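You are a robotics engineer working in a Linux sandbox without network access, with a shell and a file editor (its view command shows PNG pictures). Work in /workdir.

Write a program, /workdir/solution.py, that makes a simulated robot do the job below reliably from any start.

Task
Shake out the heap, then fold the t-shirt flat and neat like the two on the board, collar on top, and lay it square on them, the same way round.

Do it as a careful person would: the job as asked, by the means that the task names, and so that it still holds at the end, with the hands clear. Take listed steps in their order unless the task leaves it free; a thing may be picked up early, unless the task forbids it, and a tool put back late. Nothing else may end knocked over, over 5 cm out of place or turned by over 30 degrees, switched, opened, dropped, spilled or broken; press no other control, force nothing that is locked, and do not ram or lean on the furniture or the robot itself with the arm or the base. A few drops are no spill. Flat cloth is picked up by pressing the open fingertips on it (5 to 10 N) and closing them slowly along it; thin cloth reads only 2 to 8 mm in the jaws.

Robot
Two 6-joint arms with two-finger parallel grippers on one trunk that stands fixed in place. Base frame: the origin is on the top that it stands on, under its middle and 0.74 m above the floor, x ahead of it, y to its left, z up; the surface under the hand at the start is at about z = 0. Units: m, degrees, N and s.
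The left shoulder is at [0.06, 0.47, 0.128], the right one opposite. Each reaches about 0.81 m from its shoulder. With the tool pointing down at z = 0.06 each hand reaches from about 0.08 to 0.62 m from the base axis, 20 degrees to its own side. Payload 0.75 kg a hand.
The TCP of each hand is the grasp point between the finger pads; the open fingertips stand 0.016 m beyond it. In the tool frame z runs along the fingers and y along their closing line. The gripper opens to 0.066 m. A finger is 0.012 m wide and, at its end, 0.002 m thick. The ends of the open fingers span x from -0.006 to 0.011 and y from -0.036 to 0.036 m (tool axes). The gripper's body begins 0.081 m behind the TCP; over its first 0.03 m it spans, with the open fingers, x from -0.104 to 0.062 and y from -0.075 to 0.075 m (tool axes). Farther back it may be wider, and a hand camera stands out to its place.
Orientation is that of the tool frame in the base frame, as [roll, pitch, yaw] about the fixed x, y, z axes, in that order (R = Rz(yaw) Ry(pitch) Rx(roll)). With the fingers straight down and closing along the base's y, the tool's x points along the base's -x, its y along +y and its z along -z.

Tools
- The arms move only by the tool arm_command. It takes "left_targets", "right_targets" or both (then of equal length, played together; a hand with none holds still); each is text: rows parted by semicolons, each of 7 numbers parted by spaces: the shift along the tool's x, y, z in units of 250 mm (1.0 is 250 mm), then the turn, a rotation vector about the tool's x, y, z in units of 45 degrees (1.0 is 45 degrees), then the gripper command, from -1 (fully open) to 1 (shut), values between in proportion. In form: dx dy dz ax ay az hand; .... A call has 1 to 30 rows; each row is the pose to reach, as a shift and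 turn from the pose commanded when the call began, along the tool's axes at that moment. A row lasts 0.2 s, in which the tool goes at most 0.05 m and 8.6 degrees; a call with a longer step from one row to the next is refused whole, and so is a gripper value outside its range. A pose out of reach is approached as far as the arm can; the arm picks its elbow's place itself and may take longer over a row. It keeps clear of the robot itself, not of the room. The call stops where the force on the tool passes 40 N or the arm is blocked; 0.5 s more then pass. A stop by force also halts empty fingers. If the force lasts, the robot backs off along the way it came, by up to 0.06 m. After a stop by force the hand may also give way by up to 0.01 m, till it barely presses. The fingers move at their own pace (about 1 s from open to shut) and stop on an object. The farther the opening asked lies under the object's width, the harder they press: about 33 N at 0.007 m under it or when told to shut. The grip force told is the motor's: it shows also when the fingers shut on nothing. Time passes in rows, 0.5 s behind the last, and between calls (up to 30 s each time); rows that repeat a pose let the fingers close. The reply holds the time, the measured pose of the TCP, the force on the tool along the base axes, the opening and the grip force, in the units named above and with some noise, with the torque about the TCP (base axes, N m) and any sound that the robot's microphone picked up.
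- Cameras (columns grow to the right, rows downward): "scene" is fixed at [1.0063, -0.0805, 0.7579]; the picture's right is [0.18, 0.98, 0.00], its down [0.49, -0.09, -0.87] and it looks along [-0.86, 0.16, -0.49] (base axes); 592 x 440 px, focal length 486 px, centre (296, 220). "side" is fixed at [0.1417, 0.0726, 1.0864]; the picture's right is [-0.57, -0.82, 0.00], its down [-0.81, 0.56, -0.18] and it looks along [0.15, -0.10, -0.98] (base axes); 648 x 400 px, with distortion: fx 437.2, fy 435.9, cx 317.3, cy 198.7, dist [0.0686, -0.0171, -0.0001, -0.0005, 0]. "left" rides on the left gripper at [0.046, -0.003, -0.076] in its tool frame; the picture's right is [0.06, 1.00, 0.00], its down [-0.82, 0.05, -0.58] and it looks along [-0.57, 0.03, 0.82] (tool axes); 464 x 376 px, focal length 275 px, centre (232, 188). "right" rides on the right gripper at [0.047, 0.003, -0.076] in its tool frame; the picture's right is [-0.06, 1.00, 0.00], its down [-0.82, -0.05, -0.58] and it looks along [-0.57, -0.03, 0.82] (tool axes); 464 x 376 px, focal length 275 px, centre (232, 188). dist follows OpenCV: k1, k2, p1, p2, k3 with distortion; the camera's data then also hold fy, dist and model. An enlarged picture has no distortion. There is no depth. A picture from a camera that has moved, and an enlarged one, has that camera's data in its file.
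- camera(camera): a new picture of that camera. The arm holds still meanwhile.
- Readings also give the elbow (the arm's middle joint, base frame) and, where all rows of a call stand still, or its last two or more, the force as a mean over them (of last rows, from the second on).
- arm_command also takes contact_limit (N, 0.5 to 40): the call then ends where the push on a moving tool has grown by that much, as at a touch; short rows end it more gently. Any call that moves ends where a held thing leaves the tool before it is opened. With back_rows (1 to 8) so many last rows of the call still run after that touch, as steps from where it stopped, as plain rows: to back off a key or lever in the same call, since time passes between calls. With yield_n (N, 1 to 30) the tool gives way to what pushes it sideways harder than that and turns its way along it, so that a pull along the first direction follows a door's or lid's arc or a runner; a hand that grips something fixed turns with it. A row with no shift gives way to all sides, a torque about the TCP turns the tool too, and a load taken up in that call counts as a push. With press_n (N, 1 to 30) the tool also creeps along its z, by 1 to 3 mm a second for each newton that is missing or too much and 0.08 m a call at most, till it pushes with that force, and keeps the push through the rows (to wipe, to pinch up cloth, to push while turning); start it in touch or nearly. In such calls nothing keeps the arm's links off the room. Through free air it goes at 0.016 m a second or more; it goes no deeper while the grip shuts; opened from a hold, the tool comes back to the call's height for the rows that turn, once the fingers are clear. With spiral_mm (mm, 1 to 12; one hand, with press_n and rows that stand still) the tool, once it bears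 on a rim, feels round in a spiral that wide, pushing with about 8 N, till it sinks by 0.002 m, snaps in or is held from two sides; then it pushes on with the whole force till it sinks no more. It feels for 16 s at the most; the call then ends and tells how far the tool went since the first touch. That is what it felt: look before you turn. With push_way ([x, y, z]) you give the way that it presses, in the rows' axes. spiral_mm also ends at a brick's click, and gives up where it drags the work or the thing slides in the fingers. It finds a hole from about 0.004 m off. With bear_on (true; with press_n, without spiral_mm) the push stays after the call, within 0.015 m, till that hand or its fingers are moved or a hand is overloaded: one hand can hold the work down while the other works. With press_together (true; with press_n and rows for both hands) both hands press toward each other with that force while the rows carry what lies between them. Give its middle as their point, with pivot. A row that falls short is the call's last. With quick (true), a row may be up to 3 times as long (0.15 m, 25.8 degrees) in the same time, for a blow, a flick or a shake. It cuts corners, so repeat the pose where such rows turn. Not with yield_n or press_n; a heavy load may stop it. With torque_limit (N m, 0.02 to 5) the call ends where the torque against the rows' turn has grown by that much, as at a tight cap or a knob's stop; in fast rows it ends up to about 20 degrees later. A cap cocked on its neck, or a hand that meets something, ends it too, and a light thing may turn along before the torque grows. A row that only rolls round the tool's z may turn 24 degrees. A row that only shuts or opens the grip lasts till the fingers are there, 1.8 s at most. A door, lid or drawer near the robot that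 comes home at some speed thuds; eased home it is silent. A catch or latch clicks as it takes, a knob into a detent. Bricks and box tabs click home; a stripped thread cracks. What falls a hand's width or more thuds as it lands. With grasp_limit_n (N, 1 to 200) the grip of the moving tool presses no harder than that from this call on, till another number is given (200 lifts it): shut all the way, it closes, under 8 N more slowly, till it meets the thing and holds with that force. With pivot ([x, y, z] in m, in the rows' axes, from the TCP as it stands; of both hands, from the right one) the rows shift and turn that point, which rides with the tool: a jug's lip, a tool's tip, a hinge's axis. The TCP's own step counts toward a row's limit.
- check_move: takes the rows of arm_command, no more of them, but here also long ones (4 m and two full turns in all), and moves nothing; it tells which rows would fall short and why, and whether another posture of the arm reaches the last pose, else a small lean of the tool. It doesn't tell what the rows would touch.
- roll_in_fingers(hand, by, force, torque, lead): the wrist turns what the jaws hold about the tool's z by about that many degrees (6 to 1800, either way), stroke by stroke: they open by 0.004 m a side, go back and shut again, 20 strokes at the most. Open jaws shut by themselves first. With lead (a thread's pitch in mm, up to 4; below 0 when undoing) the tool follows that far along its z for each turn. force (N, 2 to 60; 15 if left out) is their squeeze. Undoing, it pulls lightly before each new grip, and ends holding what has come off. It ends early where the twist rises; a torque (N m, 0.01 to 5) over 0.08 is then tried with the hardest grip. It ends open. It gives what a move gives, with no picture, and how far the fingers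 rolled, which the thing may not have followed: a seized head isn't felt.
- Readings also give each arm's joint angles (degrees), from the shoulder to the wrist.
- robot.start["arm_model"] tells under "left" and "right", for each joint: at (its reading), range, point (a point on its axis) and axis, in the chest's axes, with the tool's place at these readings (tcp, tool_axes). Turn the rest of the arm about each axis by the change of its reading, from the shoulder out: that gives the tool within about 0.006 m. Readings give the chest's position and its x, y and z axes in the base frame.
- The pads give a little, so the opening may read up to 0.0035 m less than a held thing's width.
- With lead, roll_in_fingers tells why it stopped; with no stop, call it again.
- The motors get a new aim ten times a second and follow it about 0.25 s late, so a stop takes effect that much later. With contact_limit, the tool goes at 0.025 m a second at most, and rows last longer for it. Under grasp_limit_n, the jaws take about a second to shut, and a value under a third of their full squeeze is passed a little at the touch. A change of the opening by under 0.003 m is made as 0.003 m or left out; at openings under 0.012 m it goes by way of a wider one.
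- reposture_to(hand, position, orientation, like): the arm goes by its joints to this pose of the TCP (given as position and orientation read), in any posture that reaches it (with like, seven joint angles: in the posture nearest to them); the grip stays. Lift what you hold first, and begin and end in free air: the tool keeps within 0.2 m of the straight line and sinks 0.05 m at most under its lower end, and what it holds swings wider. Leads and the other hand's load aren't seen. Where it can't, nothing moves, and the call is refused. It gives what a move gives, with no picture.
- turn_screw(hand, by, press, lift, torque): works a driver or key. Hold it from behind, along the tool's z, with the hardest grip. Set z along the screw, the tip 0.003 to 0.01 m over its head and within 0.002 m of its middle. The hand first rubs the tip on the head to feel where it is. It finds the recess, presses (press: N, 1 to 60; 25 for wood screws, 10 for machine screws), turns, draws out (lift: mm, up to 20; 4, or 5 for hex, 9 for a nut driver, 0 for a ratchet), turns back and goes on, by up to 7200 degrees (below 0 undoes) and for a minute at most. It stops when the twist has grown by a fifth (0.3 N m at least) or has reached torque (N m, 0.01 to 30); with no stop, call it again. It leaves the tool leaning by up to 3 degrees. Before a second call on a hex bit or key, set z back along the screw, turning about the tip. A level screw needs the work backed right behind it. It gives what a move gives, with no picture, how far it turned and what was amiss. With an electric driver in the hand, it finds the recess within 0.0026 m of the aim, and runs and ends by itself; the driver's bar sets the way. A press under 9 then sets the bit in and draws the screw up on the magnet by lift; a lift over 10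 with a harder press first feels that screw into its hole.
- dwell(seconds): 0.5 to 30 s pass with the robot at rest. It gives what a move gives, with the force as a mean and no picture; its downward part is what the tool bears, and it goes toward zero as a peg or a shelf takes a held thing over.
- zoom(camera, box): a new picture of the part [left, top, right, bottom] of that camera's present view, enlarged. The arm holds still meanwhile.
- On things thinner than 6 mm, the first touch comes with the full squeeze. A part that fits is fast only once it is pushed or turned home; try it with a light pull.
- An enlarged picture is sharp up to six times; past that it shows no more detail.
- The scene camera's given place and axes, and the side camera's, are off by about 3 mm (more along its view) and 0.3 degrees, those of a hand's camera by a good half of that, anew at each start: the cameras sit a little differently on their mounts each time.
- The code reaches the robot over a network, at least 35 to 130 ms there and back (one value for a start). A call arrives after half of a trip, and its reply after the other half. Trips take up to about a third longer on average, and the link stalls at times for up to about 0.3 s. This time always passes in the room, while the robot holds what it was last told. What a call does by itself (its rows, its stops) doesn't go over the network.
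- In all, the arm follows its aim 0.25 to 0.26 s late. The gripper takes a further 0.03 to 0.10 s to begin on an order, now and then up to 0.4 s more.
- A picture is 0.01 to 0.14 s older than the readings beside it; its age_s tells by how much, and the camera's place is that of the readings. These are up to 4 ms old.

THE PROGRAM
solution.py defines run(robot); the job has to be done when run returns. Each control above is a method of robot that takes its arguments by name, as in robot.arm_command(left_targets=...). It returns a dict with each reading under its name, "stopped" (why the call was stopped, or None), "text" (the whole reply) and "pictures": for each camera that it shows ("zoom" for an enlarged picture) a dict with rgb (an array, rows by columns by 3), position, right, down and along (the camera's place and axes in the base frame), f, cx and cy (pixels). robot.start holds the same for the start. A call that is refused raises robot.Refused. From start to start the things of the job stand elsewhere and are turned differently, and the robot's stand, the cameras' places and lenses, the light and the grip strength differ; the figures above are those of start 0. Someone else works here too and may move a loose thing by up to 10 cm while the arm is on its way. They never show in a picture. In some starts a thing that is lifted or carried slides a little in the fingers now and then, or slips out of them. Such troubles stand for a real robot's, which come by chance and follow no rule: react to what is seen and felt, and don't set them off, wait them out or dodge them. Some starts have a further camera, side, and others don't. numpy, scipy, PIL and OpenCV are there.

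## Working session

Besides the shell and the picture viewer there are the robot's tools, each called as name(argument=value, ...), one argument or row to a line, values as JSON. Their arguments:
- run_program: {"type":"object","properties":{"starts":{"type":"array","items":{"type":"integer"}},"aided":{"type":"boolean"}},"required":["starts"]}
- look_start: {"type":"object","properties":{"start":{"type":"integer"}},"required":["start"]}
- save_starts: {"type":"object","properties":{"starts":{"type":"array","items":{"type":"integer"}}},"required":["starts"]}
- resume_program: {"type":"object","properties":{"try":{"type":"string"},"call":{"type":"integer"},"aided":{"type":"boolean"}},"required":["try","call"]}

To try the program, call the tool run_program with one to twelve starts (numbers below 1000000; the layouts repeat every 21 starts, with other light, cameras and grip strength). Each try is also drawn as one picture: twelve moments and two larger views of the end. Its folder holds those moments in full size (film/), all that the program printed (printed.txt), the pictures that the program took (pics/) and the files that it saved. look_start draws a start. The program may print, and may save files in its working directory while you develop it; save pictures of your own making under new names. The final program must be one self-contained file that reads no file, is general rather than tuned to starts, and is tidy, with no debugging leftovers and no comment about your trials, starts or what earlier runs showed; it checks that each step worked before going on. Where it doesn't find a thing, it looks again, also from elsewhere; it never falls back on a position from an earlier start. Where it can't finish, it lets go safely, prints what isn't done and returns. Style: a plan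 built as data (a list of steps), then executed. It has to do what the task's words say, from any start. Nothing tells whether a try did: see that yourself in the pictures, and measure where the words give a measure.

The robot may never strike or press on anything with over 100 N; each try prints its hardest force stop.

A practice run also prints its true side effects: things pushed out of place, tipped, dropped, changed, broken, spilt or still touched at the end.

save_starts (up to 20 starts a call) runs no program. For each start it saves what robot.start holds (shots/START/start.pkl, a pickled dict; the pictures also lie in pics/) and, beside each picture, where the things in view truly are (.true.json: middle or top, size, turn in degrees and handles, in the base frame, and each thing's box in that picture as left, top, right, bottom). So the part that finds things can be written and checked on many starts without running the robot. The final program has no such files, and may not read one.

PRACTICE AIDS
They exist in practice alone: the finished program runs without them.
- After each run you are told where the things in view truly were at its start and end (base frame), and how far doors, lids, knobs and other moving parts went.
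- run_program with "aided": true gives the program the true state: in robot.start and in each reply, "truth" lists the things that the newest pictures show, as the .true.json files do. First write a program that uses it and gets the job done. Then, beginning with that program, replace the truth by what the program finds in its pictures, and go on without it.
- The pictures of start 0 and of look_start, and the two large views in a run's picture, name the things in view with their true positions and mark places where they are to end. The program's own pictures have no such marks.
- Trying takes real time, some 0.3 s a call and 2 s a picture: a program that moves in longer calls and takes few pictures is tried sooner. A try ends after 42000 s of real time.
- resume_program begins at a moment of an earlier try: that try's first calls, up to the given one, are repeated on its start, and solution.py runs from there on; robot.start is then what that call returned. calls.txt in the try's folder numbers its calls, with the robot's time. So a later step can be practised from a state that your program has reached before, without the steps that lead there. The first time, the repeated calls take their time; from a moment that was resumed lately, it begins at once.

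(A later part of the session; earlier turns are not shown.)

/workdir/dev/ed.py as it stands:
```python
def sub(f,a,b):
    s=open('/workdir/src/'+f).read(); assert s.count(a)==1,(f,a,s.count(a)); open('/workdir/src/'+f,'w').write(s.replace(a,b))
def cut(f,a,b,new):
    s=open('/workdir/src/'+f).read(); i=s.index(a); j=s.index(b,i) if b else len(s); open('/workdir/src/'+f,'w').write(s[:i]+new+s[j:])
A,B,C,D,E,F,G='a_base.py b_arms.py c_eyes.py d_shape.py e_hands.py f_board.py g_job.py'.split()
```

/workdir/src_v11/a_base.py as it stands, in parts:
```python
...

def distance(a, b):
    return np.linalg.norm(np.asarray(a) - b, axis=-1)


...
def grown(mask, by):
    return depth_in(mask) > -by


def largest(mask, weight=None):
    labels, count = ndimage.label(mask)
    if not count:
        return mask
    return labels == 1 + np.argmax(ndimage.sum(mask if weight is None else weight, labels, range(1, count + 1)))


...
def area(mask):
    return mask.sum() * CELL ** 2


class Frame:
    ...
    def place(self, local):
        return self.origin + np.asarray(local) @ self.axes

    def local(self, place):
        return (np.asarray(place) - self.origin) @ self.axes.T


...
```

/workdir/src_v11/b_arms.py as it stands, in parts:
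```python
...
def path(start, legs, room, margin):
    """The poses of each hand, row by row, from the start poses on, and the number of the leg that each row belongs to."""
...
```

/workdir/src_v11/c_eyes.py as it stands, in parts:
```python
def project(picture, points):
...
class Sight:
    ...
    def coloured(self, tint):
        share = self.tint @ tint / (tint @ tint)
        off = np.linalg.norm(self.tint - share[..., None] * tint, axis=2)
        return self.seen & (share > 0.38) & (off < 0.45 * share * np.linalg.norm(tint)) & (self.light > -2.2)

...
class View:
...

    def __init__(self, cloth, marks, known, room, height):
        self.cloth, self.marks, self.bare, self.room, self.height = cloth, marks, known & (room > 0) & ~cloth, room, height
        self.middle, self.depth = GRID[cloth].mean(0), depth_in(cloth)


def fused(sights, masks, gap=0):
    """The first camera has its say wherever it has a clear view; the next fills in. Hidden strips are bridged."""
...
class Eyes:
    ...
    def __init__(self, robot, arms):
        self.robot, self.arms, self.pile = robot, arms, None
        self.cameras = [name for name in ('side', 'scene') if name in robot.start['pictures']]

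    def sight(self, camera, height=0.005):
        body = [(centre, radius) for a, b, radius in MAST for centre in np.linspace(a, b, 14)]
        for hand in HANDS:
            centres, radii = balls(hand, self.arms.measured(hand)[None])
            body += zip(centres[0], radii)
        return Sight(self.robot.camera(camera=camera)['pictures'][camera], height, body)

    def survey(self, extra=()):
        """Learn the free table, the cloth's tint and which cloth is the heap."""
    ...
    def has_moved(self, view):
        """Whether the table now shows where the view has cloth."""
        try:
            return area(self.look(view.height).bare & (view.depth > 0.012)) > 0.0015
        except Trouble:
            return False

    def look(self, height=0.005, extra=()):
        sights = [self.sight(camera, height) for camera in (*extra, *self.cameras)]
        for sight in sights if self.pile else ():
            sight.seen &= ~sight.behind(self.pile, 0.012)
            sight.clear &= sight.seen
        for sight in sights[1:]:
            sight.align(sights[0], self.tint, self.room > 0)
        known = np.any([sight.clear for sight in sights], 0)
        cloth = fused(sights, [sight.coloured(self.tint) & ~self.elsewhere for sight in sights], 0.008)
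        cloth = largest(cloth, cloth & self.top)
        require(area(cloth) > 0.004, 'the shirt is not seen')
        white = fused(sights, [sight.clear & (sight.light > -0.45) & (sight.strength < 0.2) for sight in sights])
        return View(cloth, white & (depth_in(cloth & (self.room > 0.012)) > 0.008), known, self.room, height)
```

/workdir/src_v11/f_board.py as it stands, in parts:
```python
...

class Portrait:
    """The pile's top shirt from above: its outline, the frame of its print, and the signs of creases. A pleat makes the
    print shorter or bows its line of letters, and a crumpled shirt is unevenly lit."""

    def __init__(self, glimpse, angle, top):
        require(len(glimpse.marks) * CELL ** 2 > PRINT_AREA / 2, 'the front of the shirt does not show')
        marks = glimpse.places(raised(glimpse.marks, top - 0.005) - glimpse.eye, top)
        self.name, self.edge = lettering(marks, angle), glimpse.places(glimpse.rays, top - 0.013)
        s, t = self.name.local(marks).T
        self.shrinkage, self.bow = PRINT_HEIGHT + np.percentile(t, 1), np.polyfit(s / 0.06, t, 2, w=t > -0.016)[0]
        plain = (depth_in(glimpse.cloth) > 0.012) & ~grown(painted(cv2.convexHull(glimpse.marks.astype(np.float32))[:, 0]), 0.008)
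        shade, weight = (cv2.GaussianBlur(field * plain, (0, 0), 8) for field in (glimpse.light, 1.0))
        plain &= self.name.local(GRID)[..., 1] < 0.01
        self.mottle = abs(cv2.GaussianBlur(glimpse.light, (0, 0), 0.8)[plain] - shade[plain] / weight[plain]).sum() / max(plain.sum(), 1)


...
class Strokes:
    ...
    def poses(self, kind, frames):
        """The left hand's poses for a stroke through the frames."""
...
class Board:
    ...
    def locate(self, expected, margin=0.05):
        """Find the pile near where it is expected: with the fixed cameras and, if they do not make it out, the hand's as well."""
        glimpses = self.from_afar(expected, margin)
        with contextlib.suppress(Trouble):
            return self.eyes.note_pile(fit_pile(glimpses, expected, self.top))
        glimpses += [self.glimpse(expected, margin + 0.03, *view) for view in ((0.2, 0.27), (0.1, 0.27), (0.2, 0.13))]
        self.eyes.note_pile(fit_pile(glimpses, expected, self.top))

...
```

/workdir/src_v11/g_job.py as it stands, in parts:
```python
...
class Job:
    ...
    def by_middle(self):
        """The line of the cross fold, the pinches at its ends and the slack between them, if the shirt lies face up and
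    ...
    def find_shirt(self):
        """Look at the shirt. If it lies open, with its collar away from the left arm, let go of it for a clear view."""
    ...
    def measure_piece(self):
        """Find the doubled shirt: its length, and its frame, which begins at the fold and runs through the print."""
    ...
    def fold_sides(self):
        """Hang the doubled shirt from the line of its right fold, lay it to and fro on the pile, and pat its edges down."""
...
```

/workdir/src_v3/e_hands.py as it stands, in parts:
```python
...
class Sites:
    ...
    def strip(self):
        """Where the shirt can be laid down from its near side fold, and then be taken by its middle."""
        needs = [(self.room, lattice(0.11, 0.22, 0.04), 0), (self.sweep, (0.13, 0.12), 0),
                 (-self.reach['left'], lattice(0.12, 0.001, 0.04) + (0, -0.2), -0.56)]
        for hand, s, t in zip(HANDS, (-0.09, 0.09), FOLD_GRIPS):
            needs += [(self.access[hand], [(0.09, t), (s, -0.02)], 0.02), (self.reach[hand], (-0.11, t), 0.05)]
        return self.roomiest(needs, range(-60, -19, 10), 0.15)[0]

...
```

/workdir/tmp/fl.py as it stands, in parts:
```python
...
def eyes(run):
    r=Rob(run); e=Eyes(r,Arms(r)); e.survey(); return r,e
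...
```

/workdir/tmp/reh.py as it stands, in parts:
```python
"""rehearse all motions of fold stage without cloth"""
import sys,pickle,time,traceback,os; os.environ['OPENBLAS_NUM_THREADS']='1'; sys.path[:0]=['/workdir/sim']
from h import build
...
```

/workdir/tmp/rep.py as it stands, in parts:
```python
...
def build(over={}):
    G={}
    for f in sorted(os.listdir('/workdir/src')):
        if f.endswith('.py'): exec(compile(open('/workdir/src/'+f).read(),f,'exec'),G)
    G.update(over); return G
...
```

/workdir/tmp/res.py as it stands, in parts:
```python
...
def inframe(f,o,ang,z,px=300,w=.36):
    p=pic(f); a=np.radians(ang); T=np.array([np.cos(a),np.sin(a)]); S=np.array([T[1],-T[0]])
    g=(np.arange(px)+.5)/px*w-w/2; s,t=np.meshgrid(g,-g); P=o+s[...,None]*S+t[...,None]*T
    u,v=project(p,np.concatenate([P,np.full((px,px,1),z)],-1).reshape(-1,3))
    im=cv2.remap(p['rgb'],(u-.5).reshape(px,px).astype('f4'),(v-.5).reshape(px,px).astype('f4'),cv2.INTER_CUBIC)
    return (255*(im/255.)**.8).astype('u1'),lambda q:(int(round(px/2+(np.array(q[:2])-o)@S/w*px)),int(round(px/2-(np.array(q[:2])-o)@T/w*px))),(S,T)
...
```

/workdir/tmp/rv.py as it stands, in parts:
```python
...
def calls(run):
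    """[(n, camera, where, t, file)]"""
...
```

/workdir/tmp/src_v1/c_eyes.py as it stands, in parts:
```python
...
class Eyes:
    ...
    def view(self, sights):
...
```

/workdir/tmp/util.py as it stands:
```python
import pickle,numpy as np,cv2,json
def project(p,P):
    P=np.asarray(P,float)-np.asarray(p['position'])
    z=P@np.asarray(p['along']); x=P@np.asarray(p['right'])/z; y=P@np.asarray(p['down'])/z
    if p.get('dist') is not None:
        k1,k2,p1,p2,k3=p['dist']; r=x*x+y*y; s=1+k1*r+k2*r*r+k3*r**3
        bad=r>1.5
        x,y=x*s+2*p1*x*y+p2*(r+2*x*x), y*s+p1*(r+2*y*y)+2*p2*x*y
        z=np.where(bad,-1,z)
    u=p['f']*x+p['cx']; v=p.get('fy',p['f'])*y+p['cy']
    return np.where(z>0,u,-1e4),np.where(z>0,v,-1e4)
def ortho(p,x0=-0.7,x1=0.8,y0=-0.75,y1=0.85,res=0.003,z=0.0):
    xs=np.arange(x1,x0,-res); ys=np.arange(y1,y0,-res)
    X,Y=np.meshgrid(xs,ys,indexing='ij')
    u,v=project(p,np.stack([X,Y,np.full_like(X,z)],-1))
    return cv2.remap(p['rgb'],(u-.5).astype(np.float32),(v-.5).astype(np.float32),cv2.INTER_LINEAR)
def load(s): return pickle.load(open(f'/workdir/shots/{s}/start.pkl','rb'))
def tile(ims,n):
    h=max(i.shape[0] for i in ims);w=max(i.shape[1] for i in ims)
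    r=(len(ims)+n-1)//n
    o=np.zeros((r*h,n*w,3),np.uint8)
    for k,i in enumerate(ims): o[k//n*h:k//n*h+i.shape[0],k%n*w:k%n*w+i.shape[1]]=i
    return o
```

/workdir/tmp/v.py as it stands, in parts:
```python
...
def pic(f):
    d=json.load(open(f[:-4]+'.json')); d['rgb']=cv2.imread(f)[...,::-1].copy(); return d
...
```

View /workdir/runs/029_start168/film.png

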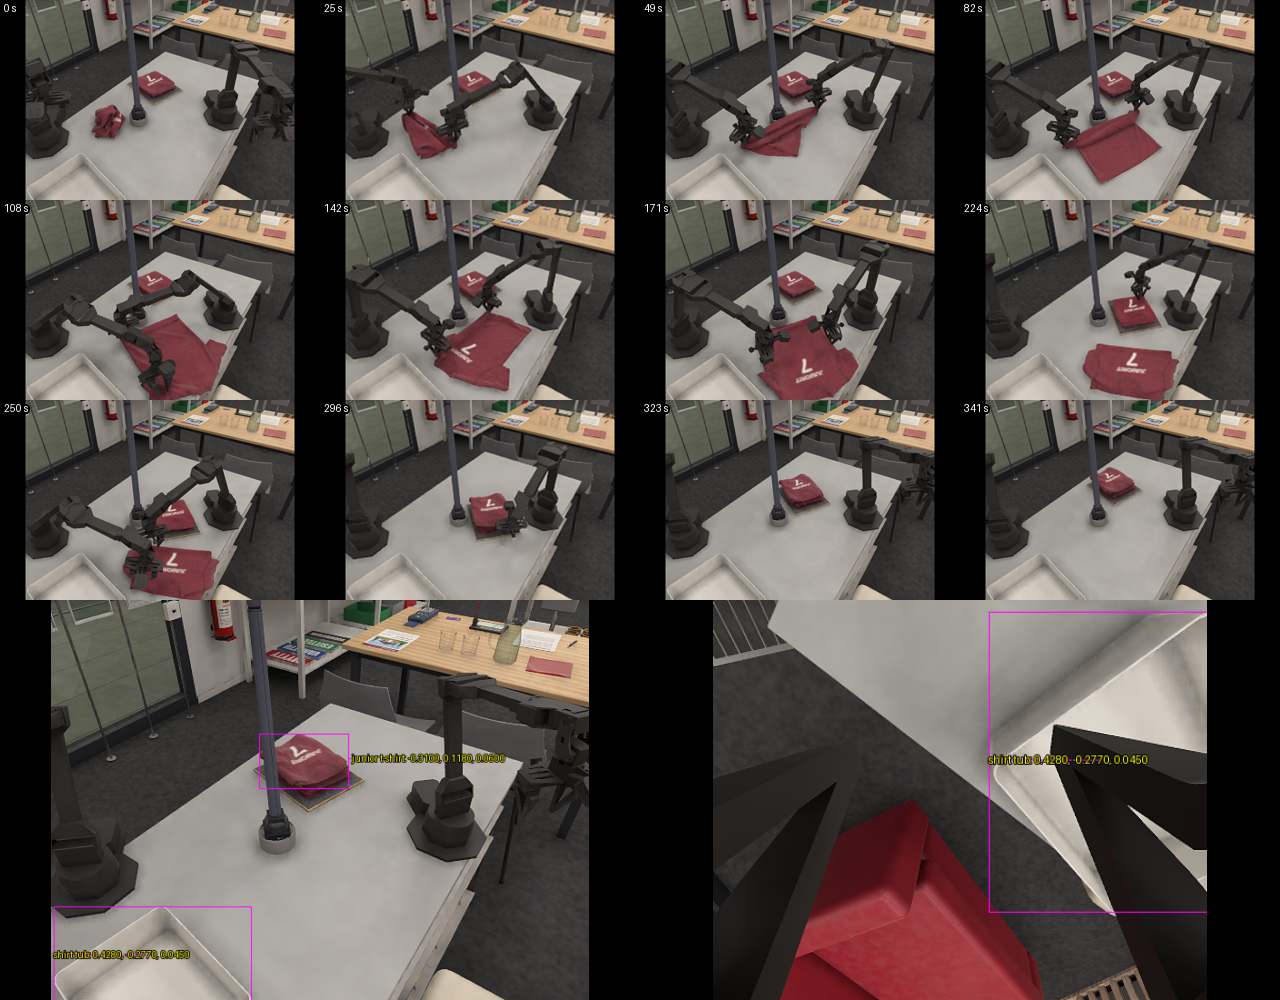

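```bash
cd /workdir; ls runs/029_start168/pics | grep png | tr '\n' ' ' | cut -c1-1500; echo; cat runs/029_start168/pics/218_side.json | cut -c1-400; cat tmp/rep.py | cut -c1-220; cat tmp/res.py | head -20 | cut -c1-220
```

```text
000_left.png 000_right.png 000_scene.png 000_side.png 002_side.png 003_scene.png 004_side.png 005_scene.png 007_side.png 008_scene.png 013_side.png 014_scene.png 023_side.png 024_scene.png 025_side.png 026_scene.png 033_side.png 034_scene.png 041_side.png 042_scene.png 049_side.png 050_scene.png 052_side.png 053_scene.png 059_side.png 060_scene.png 062_side.png 063_scene.png 065_side.png 066_scene.png 071_side.png 072_scene.png 074_side.png 075_scene.png 077_side.png 078_scene.png 084_side.png 085_scene.png 087_side.png 088_scene.png 090_side.png 091_scene.png 096_side.png 097_scene.png 100_side.png 101_scene.png 102_side.png 103_scene.png 105_side.png 106_scene.png 113_side.png 114_scene.png 116_left.png 118_left.png 120_side.png 121_scene.png 130_side.png 131_scene.png 140_side.png 141_scene.png 150_side.png 151_scene.png 153_left.png 155_side.png 156_scene.png 159_side.png 160_scene.png 174_left.png 178_left.png 184_left.png 188_side.png 189_scene.png 193_left.png 198_left.png 203_side.png 204_scene.png 208_left.png 213_left.png 218_side.png 219_scene.png 

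{"position": [-0.019, -0.1695, 1.3849], "right": [0.4997, -0.8662, 0.0], "down": [-0.8355, -0.482, -0.2638], "along": [0.2285, 0.1318, -0.9646], "f": 531.5, "cx": 317.3, "cy": 198.7, "fy": 530.0, "dist": [0.0686, -0.0171, -0.0001, -0.0005, 0], "model": "radial", "age_s": 0.06}
"""offline replay of saved pictures through src/: Rep(run).at(n) then use .eyes"""
from v import *
cv2.setNumThreads(1)
def build(over={}):
    G={}
    for f in sorted(os.listdir('/workdir/src')):
        if f.endswith('.py'): exec(compile(open('/workdir/src/'+f).read(),f,'exec'),G)
    G.update(over); return G
class Rep:
    def __init__(s,G,run,survey=True):
        s.G,s.run=G,run; s.poses={}; s.aims={}; s.truth={}; cur={h:G['PARK'][h].copy() for h in G['HANDS']}; aim=dict(cur); n=0; s.where={}
        for l in open(f'/workdir/runs/{run}/log.txt'):
            m=re.match(r'\[(\d+) t=([\d.]+) .*?\] (\S+) (\S*)',l)
            if m: n=int(m[1]); s.poses[n]=cur=dict(cur); s.aims[n]=aim=dict(aim); s.where[n]=m[4]
            if 'TRUTH' in l: s.truth[n]=json.loads(l.split('TRUTH')[1])
            m=re.match(r'\s+([lr]) aim=(\[.*?\]) (\[.*?\]) got=(\[.*?\]) (\[.*?\])',l)
            if m: h='left' if m[1]=='l' else 'right'; cur[h]=np.array(eval(m[4])+eval(m[5])+[0]); aim[h]=np.array(eval(m[2])+eval(m[3])+[0])
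        if os.path.exists(f'/workdir/runs/{run}/my002_side.png'): s.files={c[0]:(c[1],c[4]) for c in calls(run)}
        else:
            import rv; s.files={c[0]:(c[1],c[4]) for c in rv.calls(run)}
        s.start={'pictures':{'side':0,'scene':0}}; s.room=[]; s.eyes=G['Eyes'](s,s)
        if survey: s.at(min(s.files)); s.eyes.survey()
    def at(s,n): s.n=n; s.aim=s.aims[n]; return s
    def measured(s,h): return s.poses[s.n][h]
    def camera(s,camera):
        n=next(k for k in sorted(s.files) if k>=s.n and s.files[k][0]==camera); p=pic(s.files[n][1])
        return {'pictures':{camera:{k:(np.array(v) if isinstance(v,list) else v) for k,v in p.items()}}}
"""res.py RUN lanes : result pictures in the pile's true frame (collar up), outline of the pile and +-2.5cm"""
from v import *
import ast
def events(run):
    L=open(f'/workdir/runs/{run}/log.txt').read().splitlines(); n=0; out=[]; cur=None
    for l in L:
        m=re.match(r'\[(\d+) ',l)
        if m: n=int(m[1]); cur=None
        if l.startswith('  NOW'):
            if cur is None: cur=[]; out.append((n,cur))
            cur.append(ast.literal_eval(l[6:]))
    return out
def piles(run):
    return [(int(m[1]),np.array(eval(m[2])),float(m[3])) for m in re.finditer(r'PILE n=(\d+) (\[.*?\]) (-?[\d.]+)',open(f'/workdir/runs/{run}/log.txt').read())]
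def inframe(f,o,ang,z,px=300,w=.36):
    p=pic(f); a=np.radians(ang); T=np.array([np.cos(a),np.sin(a)]); S=np.array([T[1],-T[0]])
    g=(np.arange(px)+.5)/px*w-w/2; s,t=np.meshgrid(g,-g); P=o+s[...,None]*S+t[...,None]*T
    u,v=project(p,np.concatenate([P,np.full((px,px,1),z)],-1).reshape(-1,3))
    im=cv2.remap(p['rgb'],(u-.5).reshape(px,px).astype('f4'),(v-.5).reshape(px,px).astype('f4'),cv2.INTER_CUBIC)
    return (255*(im/255.)**.8).astype('u1'),lambda q:(int(round(px/2+(np.array(q[:2])-o)@S/w*px)),int(round(px/2-(np.array(q[:2])-o)@T/w*px))),(S,T)
```

```bash
cd /workdir/tmp; cat > fe.py <<'E'
"""fe.py RUN lanes (final builds): lookout after the lay (contrast raised) | last side-camera view of the pile | last scene view; + judge numbers"""
from res import *
from rep import build
G=build(); px=int(os.environ.get('PX',210)); ims=[]
class R:
    def __init__(s,d): s.d=d; s.start={'pictures':{c:0 for c in('side','scene') if os.path.exists(f'{d}/000_{c}.png')}}; s.room=[]; s.n=1
    def measured(s,h): return G['PARK'][h]
    def camera(s,camera):
        f=next(f for f in sorted(glob.glob(f'{s.d}/*_{camera}.png'),key=num) if num(f)>=s.n)
        return {'pictures':{camera:{k:(np.array(v) if isinstance(v,list) else v) for k,v in pic(f).items()}}}
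num=lambda f:int(os.path.basename(f).split('_')[0])
for s in sys.argv[2:]:
    d=f'/workdir/runs/{sys.argv[1]}_start{s}/pics'; fs=sorted(glob.glob(d+'/*.png'),key=num)
    L=[f for f in fs if f.endswith('left.png') and pic(f)['position'][2]>.43 and num(f)]
    r=R(d); E=G['Eyes'](r,r); E.survey(); E.pile=G['BAY']; P=[]
    for f,top in zip(L[-2:],(.05,.075)):
        r.n=num(f); P.append(G['Portrait'](G['Glimpse'](E.sight('left',top-.005),E.tint,G['BAY'],.1,G['LOOKOUT'][:3]),-5,top))
    b=G['Frame'](P[0].name.place(-G['NAME']),P[0].name.angle); o=P[1]; e=b.local(o.edge)*1000; e0=b.local(P[0].edge)*1000
    box=lambda e:np.percentile(e,(1,99),0).T.ravel().round().astype(int).tolist()
    print(s,'below',box(e0),'new',box(e),'off',(b.local(o.name.origin)*1000).round().astype(int).tolist(),f"turn {G['wrap'](o.name.angle-b.angle):.0f} shrink {o.shrinkage*1000:.1f} bow {o.bow*1000:.1f} mottle {o.mottle:.3f}")
    im=inframe(L[-1],b.origin,b.angle,.07,px,.34); a=im[0].copy()
    a=np.clip((a.astype('f4')-np.median(a[px//3:-px//3,px//4:px//3],(0,1)))*1.8+(150,70,80),0,255).astype('u1')
    cv2.polylines(a,[np.array([im[1](q) for q in G['corners'](b,G['FOLDED'])])],True,(0,255,0),1); cv2.putText(a,s,(2,12),0,.5,(0,0,255),1); ims.append(a)
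    for cam in('side','scene'):
        f=[f for f in fs if f.endswith(cam+'.png')]
        if not f: ims.append(np.zeros_like(a)); continue
        p=pic(f[-1]); r.n=num(f[-1]); S=E.sight(cam,.06); m=G['largest'](S.coloured(E.tint)&(G['distance'](G['GRID'],(-.27,.16))<.27))
        if not m.any(): ims.append(np.zeros_like(a)); continue
        c=G['GRID'][m].mean(0); u,v=project(p,np.array([[*c,.05]])); h=.19*p['f']/np.linalg.norm(np.r_[c,.05]-p['position'])
        ims.append(cv2.warpAffine(p['rgb'],np.array([[px/2/h,0,px/2-u[0]*px/2/h],[0,px/2/h,px/2-v[0]*px/2/h]]),(px,px),flags=cv2.INTER_CUBIC))
cv2.imwrite('o.png',tile(ims,int(os.environ.get('N',6)))[...,::-1])
E
python fe.py 029 168 170 171 173 174 175 179 182 183 186
```

```text
168 below [-105, 104, -121, 119] new [-106, 111, -135, 107] off [-3, -6] turn 0 shrink 0.5 bow 1.1 mottle 0.017
170 below [-106, 106, -118, 120] new [-105, 113, -128, 135] off [6, 11] turn -10 shrink -1.0 bow 0.1 mottle 0.013
171 below [-106, 107, -121, 120] new [-108, 113, -126, 127] off [-1, 17] turn -6 shrink -1.4 bow -3.1 mottle 0.017
173 below [-106, 106, -119, 120] new [-103, 120, -133, 116] off [8, 10] turn -4 shrink 1.1 bow -2.7 mottle 0.016
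174 below [-106, 107, -119, 124] new [-110, 110, -138, 123] off [-1, 8] turn -2 shrink 0.0 bow 0.9 mottle 0.017
175 below [-103, 107, -120, 118] new [-110, 109, -120, 117] off [0, 6] turn 4 shrink -1.8 bow -4.4 mottle 0.017
179 below [-107, 107, -120, 121] new [-103, 110, -120, 135] off [0, 15] turn 0 shrink -1.8 bow -1.4 mottle 0.028
182 below [-107, 107, -121, 120] new [-108, 109, -132, 124] off [4, 22] turn -2 shrink -2.5 bow -4.2 mottle 0.016
183 below [-105, 113, -123, 123] new [-108, 123, -128, 124] off [-4, 9] turn -4 shrink -2.1 bow -0.0 mottle 0.017
186 below [-107, 105, -120, 121] new [-99, 116, -117, 132] off [-1, 28] turn -2 shrink 1.0 bow 1.3 mottle 0.026
```

View /workdir/tmp/o.png

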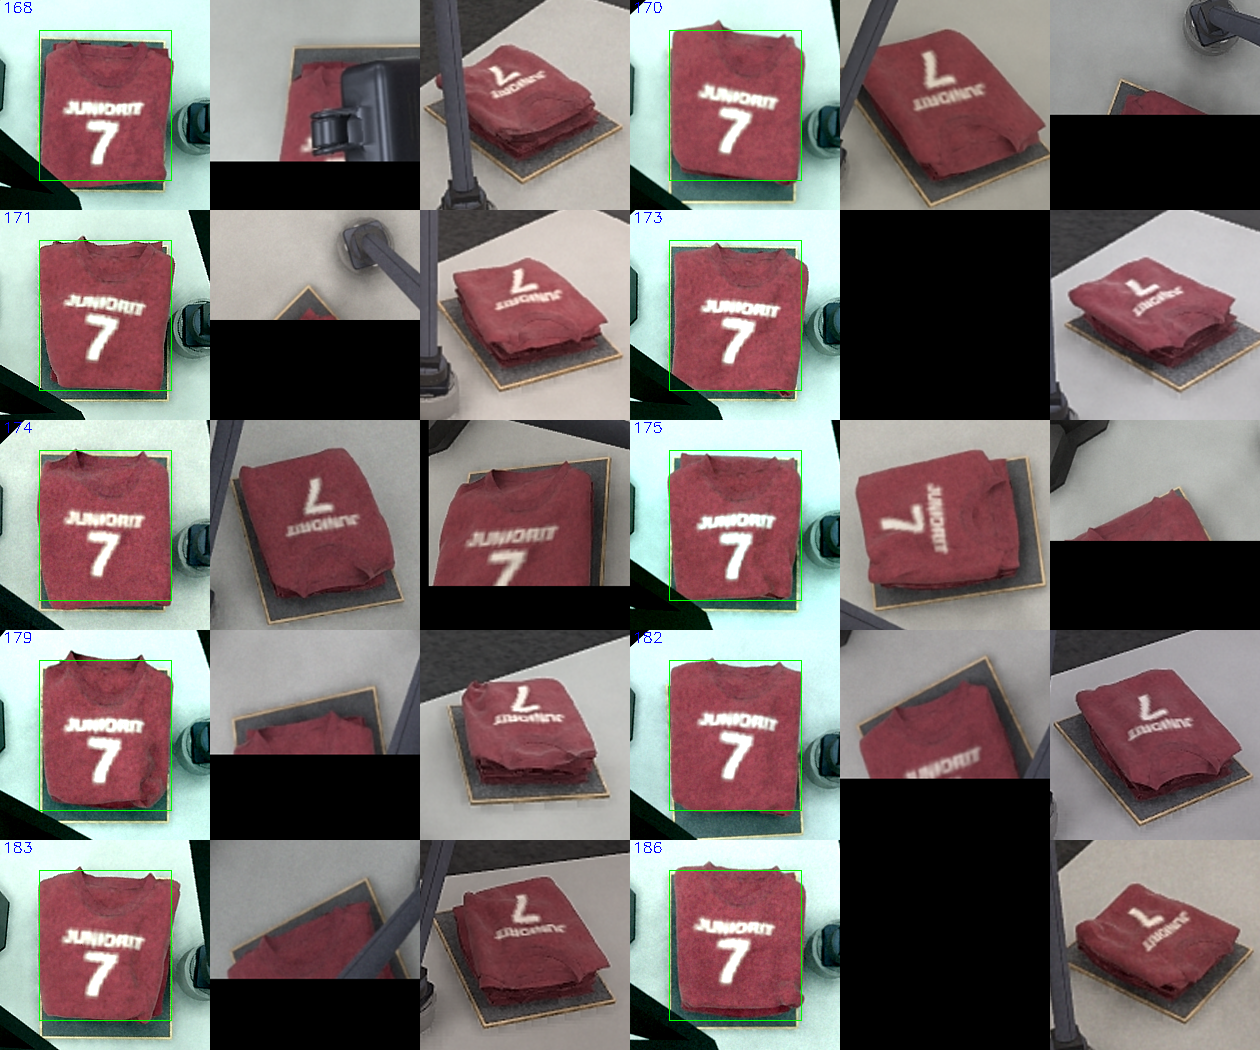

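```bash
cd /workdir/tmp; ls ../runs/029_start185/pics | grep png | tail -14 | tr '\n' ' '; grep -n "" ../runs/029_start185/calls.txt | tail -14 | cut -c1-60 | tr '\n' ';'; python - <<'E'
from v import *
fs=sorted(glob.glob('/workdir/runs/029_start185/pics/*.png'),key=lambda f:int(os.path.basename(f).split('_')[0]))[-4:]
ims=[cv2.resize(pic(f)['rgb'],(480,330)) for f in fs]+[cv2.resize(cv2.imread(sorted(glob.glob('/workdir/runs/029_start185/film/*'))[-1])[...,::-1],(480,330))]
cv2.imwrite('o.png',tile(ims,3)[...,::-1])
E
```

```text
256_side.png 257_scene.png 259_side.png 260_scene.png 262_side.png 263_scene.png 265_side.png 266_scene.png 268_side.png 269_scene.png 271_side.png 272_scene.png 274_side.png 275_scene.png 245:245 357.4 s camera;246:246 360.3 s arm_command;247:247 360.4 s camera;248:248 360.6 s camera;249:249 363.3 s arm_command;250:250 363.4 s camera;251:251 363.6 s camera;252:252 366.3 s arm_command;253:253 366.4 s camera;254:254 366.6 s camera;255:255 369.5 s arm_command;256:256 369.6 s camera;257:257 369.8 s camera;258:258 372.4 s arm_command;
```

View /workdir/tmp/o.png

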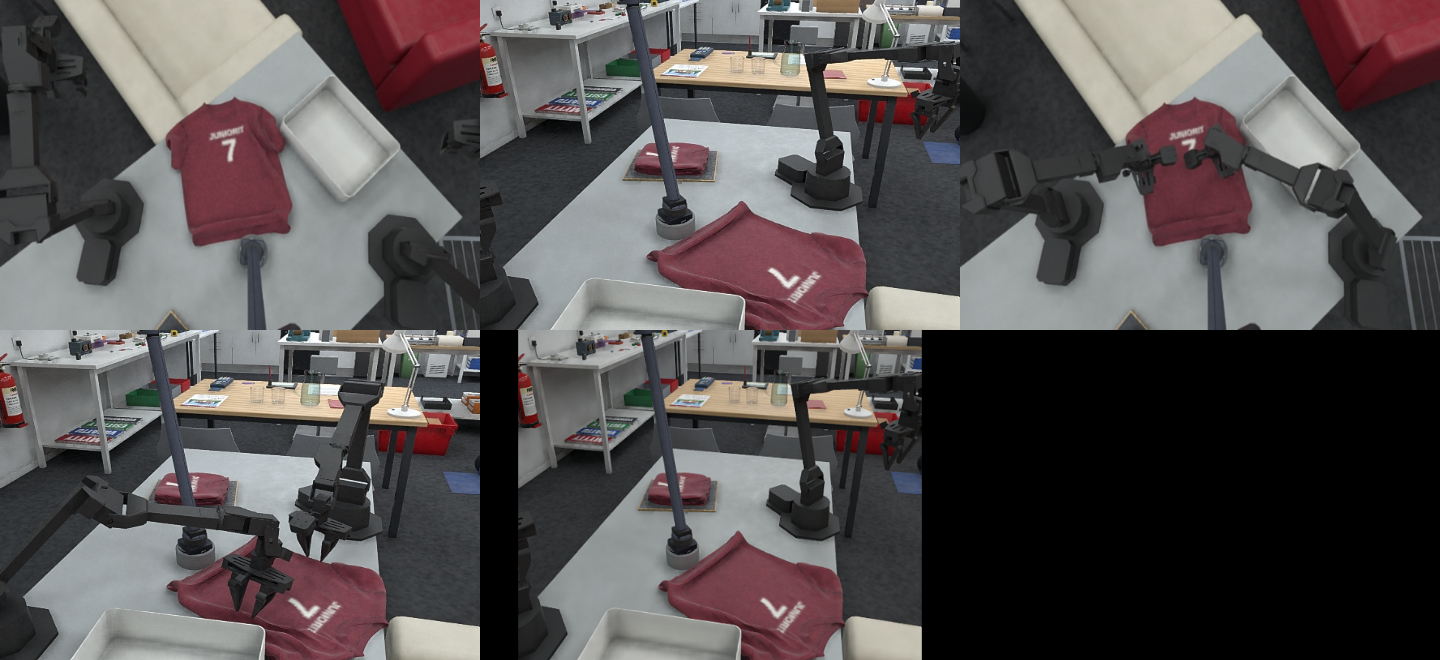

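```bash
cd /workdir; cat > tmp/e6.py <<'E'
from ed import *
sub(C,'''        """Whether the table now shows where the view has cloth."""
        try:
            return area(self.look(view.height).bare & (view.depth > 0.012)) > 0.0015
        except Trouble:
            return False
''','''        """Whether the table now shows where the view has cloth. The arms hide much, so a second alarm in a row is not believed."""
        doubted, self.alarm = self.alarm, False
        if not doubted:
            with contextlib.suppress(Trouble):
                self.alarm = area(self.look(view.height).bare & (view.depth > 0.012) & ~grown(view.marks, 0.01)) > 0.0015
        return self.alarm
''')
sub(C,"self.robot, self.arms, self.pile = robot, arms, None","self.robot, self.arms, self.pile, self.alarm = robot, arms, None, False")
sub(C,'''        cloth = fused(sights, [sight.coloured(self.tint) & ~self.elsewhere for sight in sights], 0.008)
        cloth = largest(cloth, cloth & self.top)
''','''        patches = fused(sights, [sight.coloured(self.tint) & ~self.elsewhere for sight in sights], 0.008)
        cloth = largest(patches, patches & self.top)
''')
sub(C,"known, self.room, height)","known & (self.room > 0) & ~patches, self.room, height)")
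sub(C,'''    def __init__(self, cloth, marks, known, room, height):
        self.cloth, self.marks, self.bare, self.room, self.height = cloth, marks, known & (room > 0) & ~cloth, room, height''','''    def __init__(self, cloth, marks, bare, room, height):
        self.cloth, self.marks, self.bare, self.room, self.height = cloth, marks, bare, room, height''')
E
PYTHONPATH=dev python tmp/e6.py; cd tmp; cat > fr.py <<'E'
"""offline replay of final-build runs. R(run,start): .job with eyes; .at(n) sets next picture number"""
from res import *
from rep import build
num=lambda f:int(os.path.basename(f).split('_')[0])
class R:
    def __init__(s,run,G=None):
        s.G=G=G or build(); s.d=f'/workdir/runs/{run}/pics'; s.n=1
        s.start=dict(pictures={c:0 for c in('side','scene') if os.path.exists(f'{s.d}/000_{c}.png')},time_s=0)
        for h in G['HANDS']: s.start.update({h+'_position':np.array([.3,.4,.3]),h+'_orientation':[180,0,180],h+'_opening':.066})
        s.job=J=G['Job'](s); J.arms.measured=lambda h:s.poses[h]; s.poses=dict(G['PARK']); J.arms.aim={h:p.copy() for h,p in G['PARK'].items()}; J.hands.park=lambda *a:0; J.survey()
        # picture number -> time
        s.fs=[f for f in sorted(glob.glob(s.d+'/*.png'),key=num) if num(f)]
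        T=[float(l.split()[1]) for l in open(f'/workdir/runs/{run}/calls.txt') if l.strip().endswith('camera')]; s.T={num(f):t for f,t in zip(s.fs,T)}
    def at(s,n): s.n=n; return s.job
    def when(s,t): return s.at(next(n for n,u in s.T.items() if u>=t))
    def camera(s,camera):
        f=s.last=next(f for f in s.fs if num(f)>=s.n and f.endswith(camera+'.png'))
        return {'pictures':{camera:{k:(np.array(v) if isinstance(v,list) else v) for k,v in pic(f).items()}}}
E
cat > t1.py <<'E'
from fr import *
r=R('029_start185'); J=r.at(271); v=J.eyes.look(); J=r.at(274); w=J.eyes.look(); G=r.G; print('185 bare',G['area'](w.bare&(v.depth>.012)&~G['grown'](v.marks,.01)))
r=R('029_start178'); J=r.job; G=r.G; print([(f.origin.round(3),f.angle) for f in(J.runway,J.berth,J.pocket)]); ims=[]
for t in (444,466,526,1135,1156,1213,1408,1429,1651,1672):
    J=r.when(t-.6 if t in(526,1213) else t); r.n=r.n
    try: J.measure_piece(); o=f'{J.piece.origin.round(3)} {J.piece.angle:.0f} {J.grips.round(3)}'
    except G['Trouble'] as e: o=str(e)
    print(t,r.n,o); r.camera('side'); im,to,_=inframe(r.last,np.array([.22,.15]),0,.005,250,.75); cv2.putText(im,str(t),(2,12),0,.5,(0,0,255),1); ims.append(im)
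cv2.imwrite('o.png',tile(ims,5)[...,::-1])
E
python t1.py
```

```text
Traceback (most recent call last):
  File "/workdir/tmp/t1.py", line 2, in <module>
    r=R('029_start185'); J=r.at(271); v=J.eyes.look(); J=r.at(274); w=J.eyes.look(); G=r.G; print('185 bare',G['area'](w.bare&(v.depth>.012)&~G['grown'](v.marks,.01)))
  File "/workdir/tmp/fr.py", line 10, in __init__
    s.job=J=G['Job'](s); J.arms.measured=lambda h:s.poses[h]; s.poses=dict(G['PARK']); J.arms.aim={h:p.copy() for h,p in G['PARK'].items()}; J.hands.park=lambda *a:0; J.survey()
                                                                                                                                                                       ~~~~~~~~^^
  File "g_job.py", line 53, in survey
  File "g_job.py", line 44, in search
  File "c_eyes.py", line 116, in survey
  File "c_eyes.py", line 112, in sight
  File "/workdir/tmp/fr.py", line 17, in camera
    f=s.last=next(f for f in s.fs if num(f)>=s.n and f.endswith(camera+'.png'))
                             ^^^^
AttributeError: 'R' object has no attribute 'fs'
```

View /workdir/tmp/o.png

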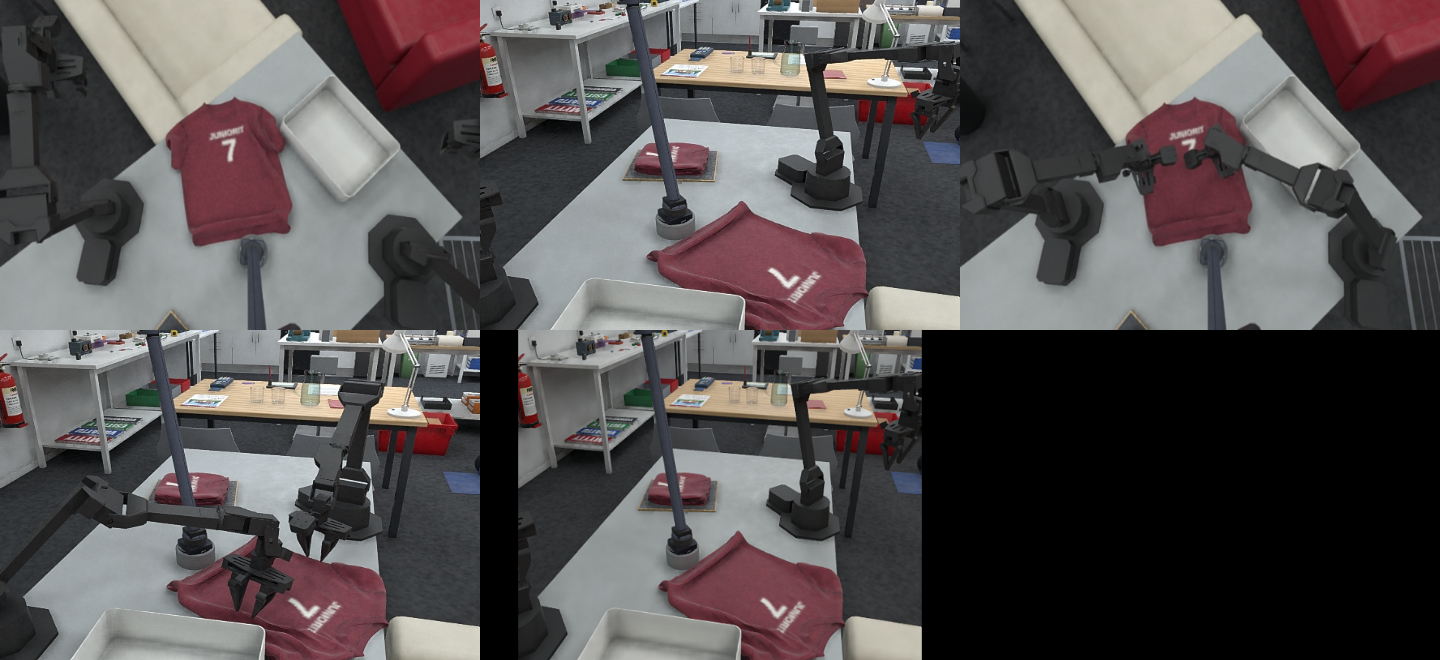

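```bash
cd /workdir/tmp; python - <<'E'
s=open('fr.py').read()
s=s.replace("; J.survey()\n","\n").replace("zip(s.fs,T)}","zip(s.fs,T)}; J.survey()")
open('fr.py','w').write(s)
E
python t1.py
```

```text
185 bare 0.02446875
[(array([0.073, 0.07 ]), np.int64(22)), (array([0.213, 0.16 ]), np.int64(-58)), (array([0.223, 0.185]), np.int64(-14))]
444 229 the shirt is not doubled square
466 241 [0.208 0.176] -14 [0.022 0.19 ]
526 280 [0.205 0.175] -13 [0.022 0.19 ]
1135 586 the shirt is not doubled square
1156 597 [0.212 0.186] -16 [0.022 0.19 ]
1213 634 [0.209 0.185] -15 [0.022 0.19 ]
1408 741 the shirt is not doubled square
1429 751 the shirt is not doubled square
1651 871 the shirt is not doubled square
1672 881 the shirt is not doubled square
```

```bash
cd /workdir/tmp; cat > t2.py <<'E'
from fr import *
r=R('029_start185'); G=r.G; J=r.at(271); J.unseen=np.zeros((480,480),bool); J.expected=None; J.laid=['hem']*4; J.arms.holds=lambda h:False; J.find_shirt(); v=J.view; f,poses,_=J.by_middle()
r.poses={h:G['changed'](p,z=.039) for h,p in poses.items()}; r.at(274); w=J.eyes.look(); print('185 bare',G['area'](w.bare&(v.depth>.012)&~G['grown'](v.marks,.01)),'old test',G['area']((w.bare|~w.cloth&J.eyes.sight('side').clear)&(v.depth>.012)))
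r=R('029_start178'); G=r.G; J=r.when(525.4); J.measure_piece(); ch=J.hands.cheapest
def ch2(o):
    try: return ch(o)
    except G['Trouble']:
        print('  fail',[f.name for f in __import__('traceback').extract_stack()][-3:-1],' '.join(f"{h[0]}{p[0,:3].round(3)} {G['clearance'](h,p,J.arms.room).max()*1000:.0f}/{G['clearance'](h,p,[]).max()*1000:.0f}" for h,(p,c) in o.items())); raise
J.hands.cheapest=ch2
for t in 522,1209:
    J.eyes.pile=None; r.when(t); J.board.locate(G['BAY']); print(t,'pile',J.eyes.pile.origin.round(3),round(J.eyes.pile.angle)); r.when(t+3.4)
    J.pinch_through=lambda *a:1/0
    try: J.fold_sides()
    except (G['Trouble'],ZeroDivisionError) as e: print(repr(e))
E
python t2.py; grep -nE " 5(1[5-9]|2[0-9])\.[0-9] s" ../runs/029_start178/calls.txt | cut -d: -f2 | tr '\n' ';'
```

```text
185 bare 0.00255625 old test 0.00255625
522 pile [0.01  0.187] 0
  fail ['plan', 'pinches'] l[0.205 0.076 0.004] 40/40 r[0.369 0.041 0.004] -3/37
  fail ['plan', 'pinches'] l[0.205 0.076 0.004] 40/40 r[0.369 0.041 0.004] -3/37
  fail ['plan', 'pinches'] l[0.205 0.076 0.004] 40/40 r[0.369 0.041 0.004] -3/37
  fail ['plan', 'pinches'] l[0.205 0.076 0.004] 40/40 r[0.369 0.041 0.004] -3/37
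Trouble('there is no way to take hold of the shirt')
1209 pile [0.011 0.184] -3
  fail ['plan', 'pinches'] l[0.207 0.085 0.004] 40/40 r[0.369 0.042 0.004] 1/37
  fail ['plan', 'pinches'] l[0.207 0.085 0.004] 40/40 r[0.369 0.042 0.004] 3/37
  fail ['plan', 'pinches'] l[0.207 0.085 0.004] 40/40 r[0.369 0.042 0.004] 1/37
  fail ['plan', 'pinches'] l[0.207 0.085 0.004] 40/40 r[0.369 0.042 0.004] 3/37
Trouble('there is no way to take hold of the shirt')
251 516.7 s arm_command;252 518.9 s arm_command;253 520.5 s arm_command;254 522.7 s arm_command;255 522.8 s camera;256 523.0 s camera;257 526.1 s arm_command;258 526.2 s camera;259 528.5 s arm_command;260 528.6 s camera;261 528.8 s camera;262 529.0 s camera;263 529.2 s camera;
```

View /workdir/tmp/o.png

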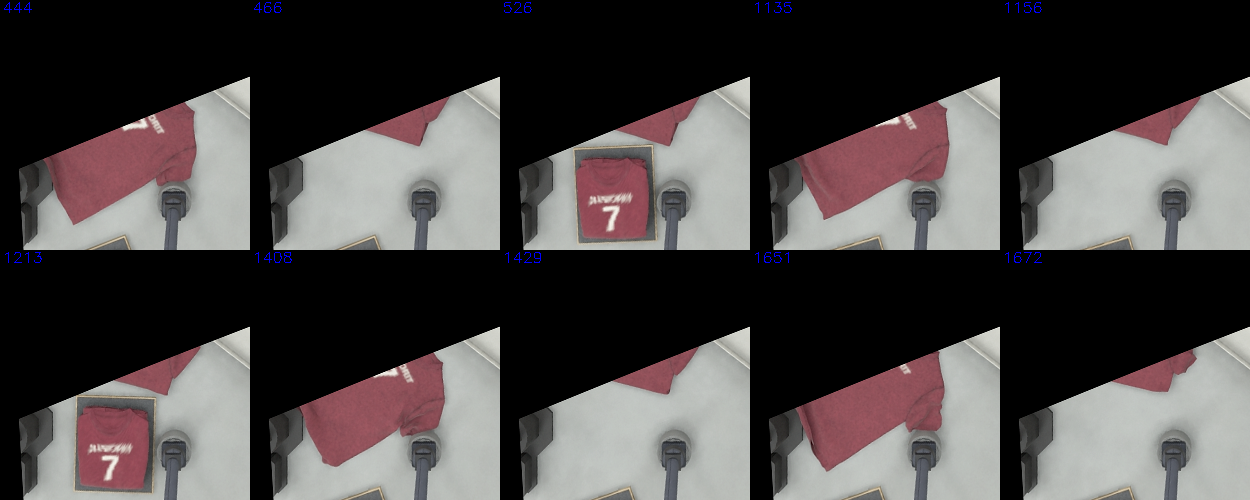

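```bash
cd /workdir/tmp; cat > t3.py <<'E'
from fr import *
def show(r,masks,cam,c=(.22,.1),w=.8,px=420):
    r.camera(cam); im,to,(S,T)=inframe(r.last,np.array(c),0,.005,px,w); g=(np.arange(px)+.5)/px*w-w/2; s,t=np.meshgrid(g,-g); P=np.array(c)+s[...,None]*S+t[...,None]*T; im=im.copy()
    for m,col in masks:
        k=r.G['lookup'](m,P).astype('u1'); cv2.drawContours(im,cv2.findContours(k,cv2.RETR_LIST,cv2.CHAIN_APPROX_NONE)[0],-1,col,1)
    return im,to
r=R('029_start185'); G=r.G; J=r.at(271); J.unseen=np.zeros((480,480),bool); J.expected=None; J.laid=['hem']*4; J.arms.holds=lambda h:False; J.find_shirt(); v=J.view; f,poses,_=J.by_middle()
r.poses={h:G['changed'](p,z=.039) for h,p in poses.items()}; r.at(274); w=J.eyes.look(); bad=w.bare&(v.depth>.012)&~G['grown'](v.marks,.01)
ims=[show(r,[(J.eyes.sight(c).clear,(0,255,0)),(bad,(255,255,0))],c)[0] for c in('side','scene')]
r=R('029_start178'); G=r.G; J=r.when(525.4); J.measure_piece(); im,to=show(r,[(J.eyes.room>0,(0,255,0)),(J.eyes.sweep>0,(0,0,255))],'scene')
for q in J.piece.place([(.099,.022),(.099,.19)]): cv2.circle(im,to(q),3,(255,255,0),-1)
a=np.radians(52); tub=np.array([.382,-.238])+np.array([(-1,-1),(1,-1),(1,1),(-1,1)])*[.155,.1175]@np.array([[np.cos(a),np.sin(a)],[-np.sin(a),np.cos(a)]]); cv2.polylines(im,[np.array([to(q) for q in tub])],True,(255,0,255),1)
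ims.append(im); cv2.imwrite('o.png',tile(ims,3)[...,::-1])
E
python t3.py
```

```text
(no output)
```

View /workdir/tmp/o.png

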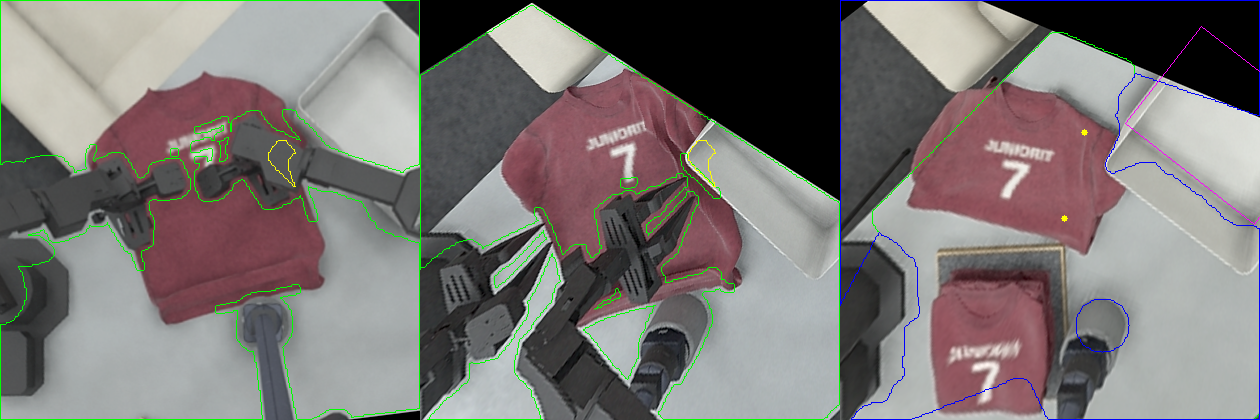

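save_starts(
  starts=[178,157,199,220,241,262,185,164,206,227,248,201,222,165,207,228,208,229,194,209],
)

```text
shots/178: start.pkl, pics/000_scene.true.json, pics/000_right.true.json, pics/000_left.true.json, pics/000_side.true.json
shots/157: start.pkl, pics/000_scene.true.json, pics/000_right.true.json, pics/000_left.true.json, pics/000_side.true.json
shots/199: start.pkl, pics/000_scene.true.json, pics/000_right.true.json, pics/000_left.true.json, pics/000_side.true.json
shots/220: start.pkl, pics/000_scene.true.json, pics/000_right.true.json, pics/000_left.true.json, pics/000_side.true.json
shots/241: start.pkl, pics/000_scene.true.json, pics/000_right.true.json, pics/000_left.true.json, pics/000_side.true.json
shots/262: start.pkl, pics/000_scene.true.json, pics/000_right.true.json, pics/000_left.true.json, pics/000_side.true.json
shots/185: start.pkl, pics/000_scene.true.json, pics/000_right.true.json, pics/000_left.true.json, pics/000_side.true.json
shots/164: start.pkl, pics/000_scene.true.json, pics/000_right.true.json, pics/000_left.true.json, pics/000_side.true.json
shots/206: start.pkl, pics/000_scene.true.json, pics/000_right.true.json, pics/000_left.true.json, pics/000_side.true.json
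shots/227: start.pkl, pics/000_scene.true.json, pics/000_right.true.json, pics/000_left.true.json, pics/000_side.true.json
shots/248: start.pkl, pics/000_scene.true.json, pics/000_right.true.json, pics/000_left.true.json, pics/000_side.true.json
shots/201: start.pkl, pics/000_scene.true.json, pics/000_right.true.json, pics/000_left.true.json, pics/000_side.true.json
shots/222: start.pkl, pics/000_scene.true.json, pics/000_right.true.json, pics/000_left.true.json, pics/000_side.true.json
shots/165: start.pkl, pics/000_scene.true.json, pics/000_right.true.json, pics/000_left.true.json, pics/000_side.true.json
shots/207: start.pkl, pics/000_scene.true.json, pics/000_right.true.json, pics/000_left.true.json, pics/000_side.true.json
shots/228: start.pkl, pics/000_scene.true.json, pics/000_right.true.json, pics/000_left.true.json, pics/000_side.true.json
shots/208: start.pkl, pics/000_scene.true.json, pics/000_right.true.json, pics/000_left.true.json, pics/000_side.true.json
shots/229: start.pkl, pics/000_scene.true.json, pics/000_right.true.json, pics/000_left.true.json, pics/000_side.true.json
shots/194: start.pkl, pics/000_scene.true.json, pics/000_right.true.json, pics/000_left.true.json, pics/000_side.true.json
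shots/209: start.pkl, pics/000_scene.true.json, pics/000_right.true.json, pics/000_left.true.json, pics/000_side.true.json
```

```bash
cd /workdir; ls shots | tr '\n' ' '
```

```text
0 1 10 100 100001 1001 101 102 103 11 12 12345 13 14 15 157 16 164 165 17 178 18 185 19 194 199 2 20 2002 201 206 207 208 209 21 22 220 222 227 228 229 23 23456 234567 24 241 248 25 257 26 262 27 28 29 3 30 31 32 33 3333 34 345678 35 36 37 38 39 4 41 43 45678 456789 47 5 5004 51 54 567890 58 6 678901 7 7777 77777 789012 8 85 86 89 890123 9 93 94 96 97 99 999999 
```

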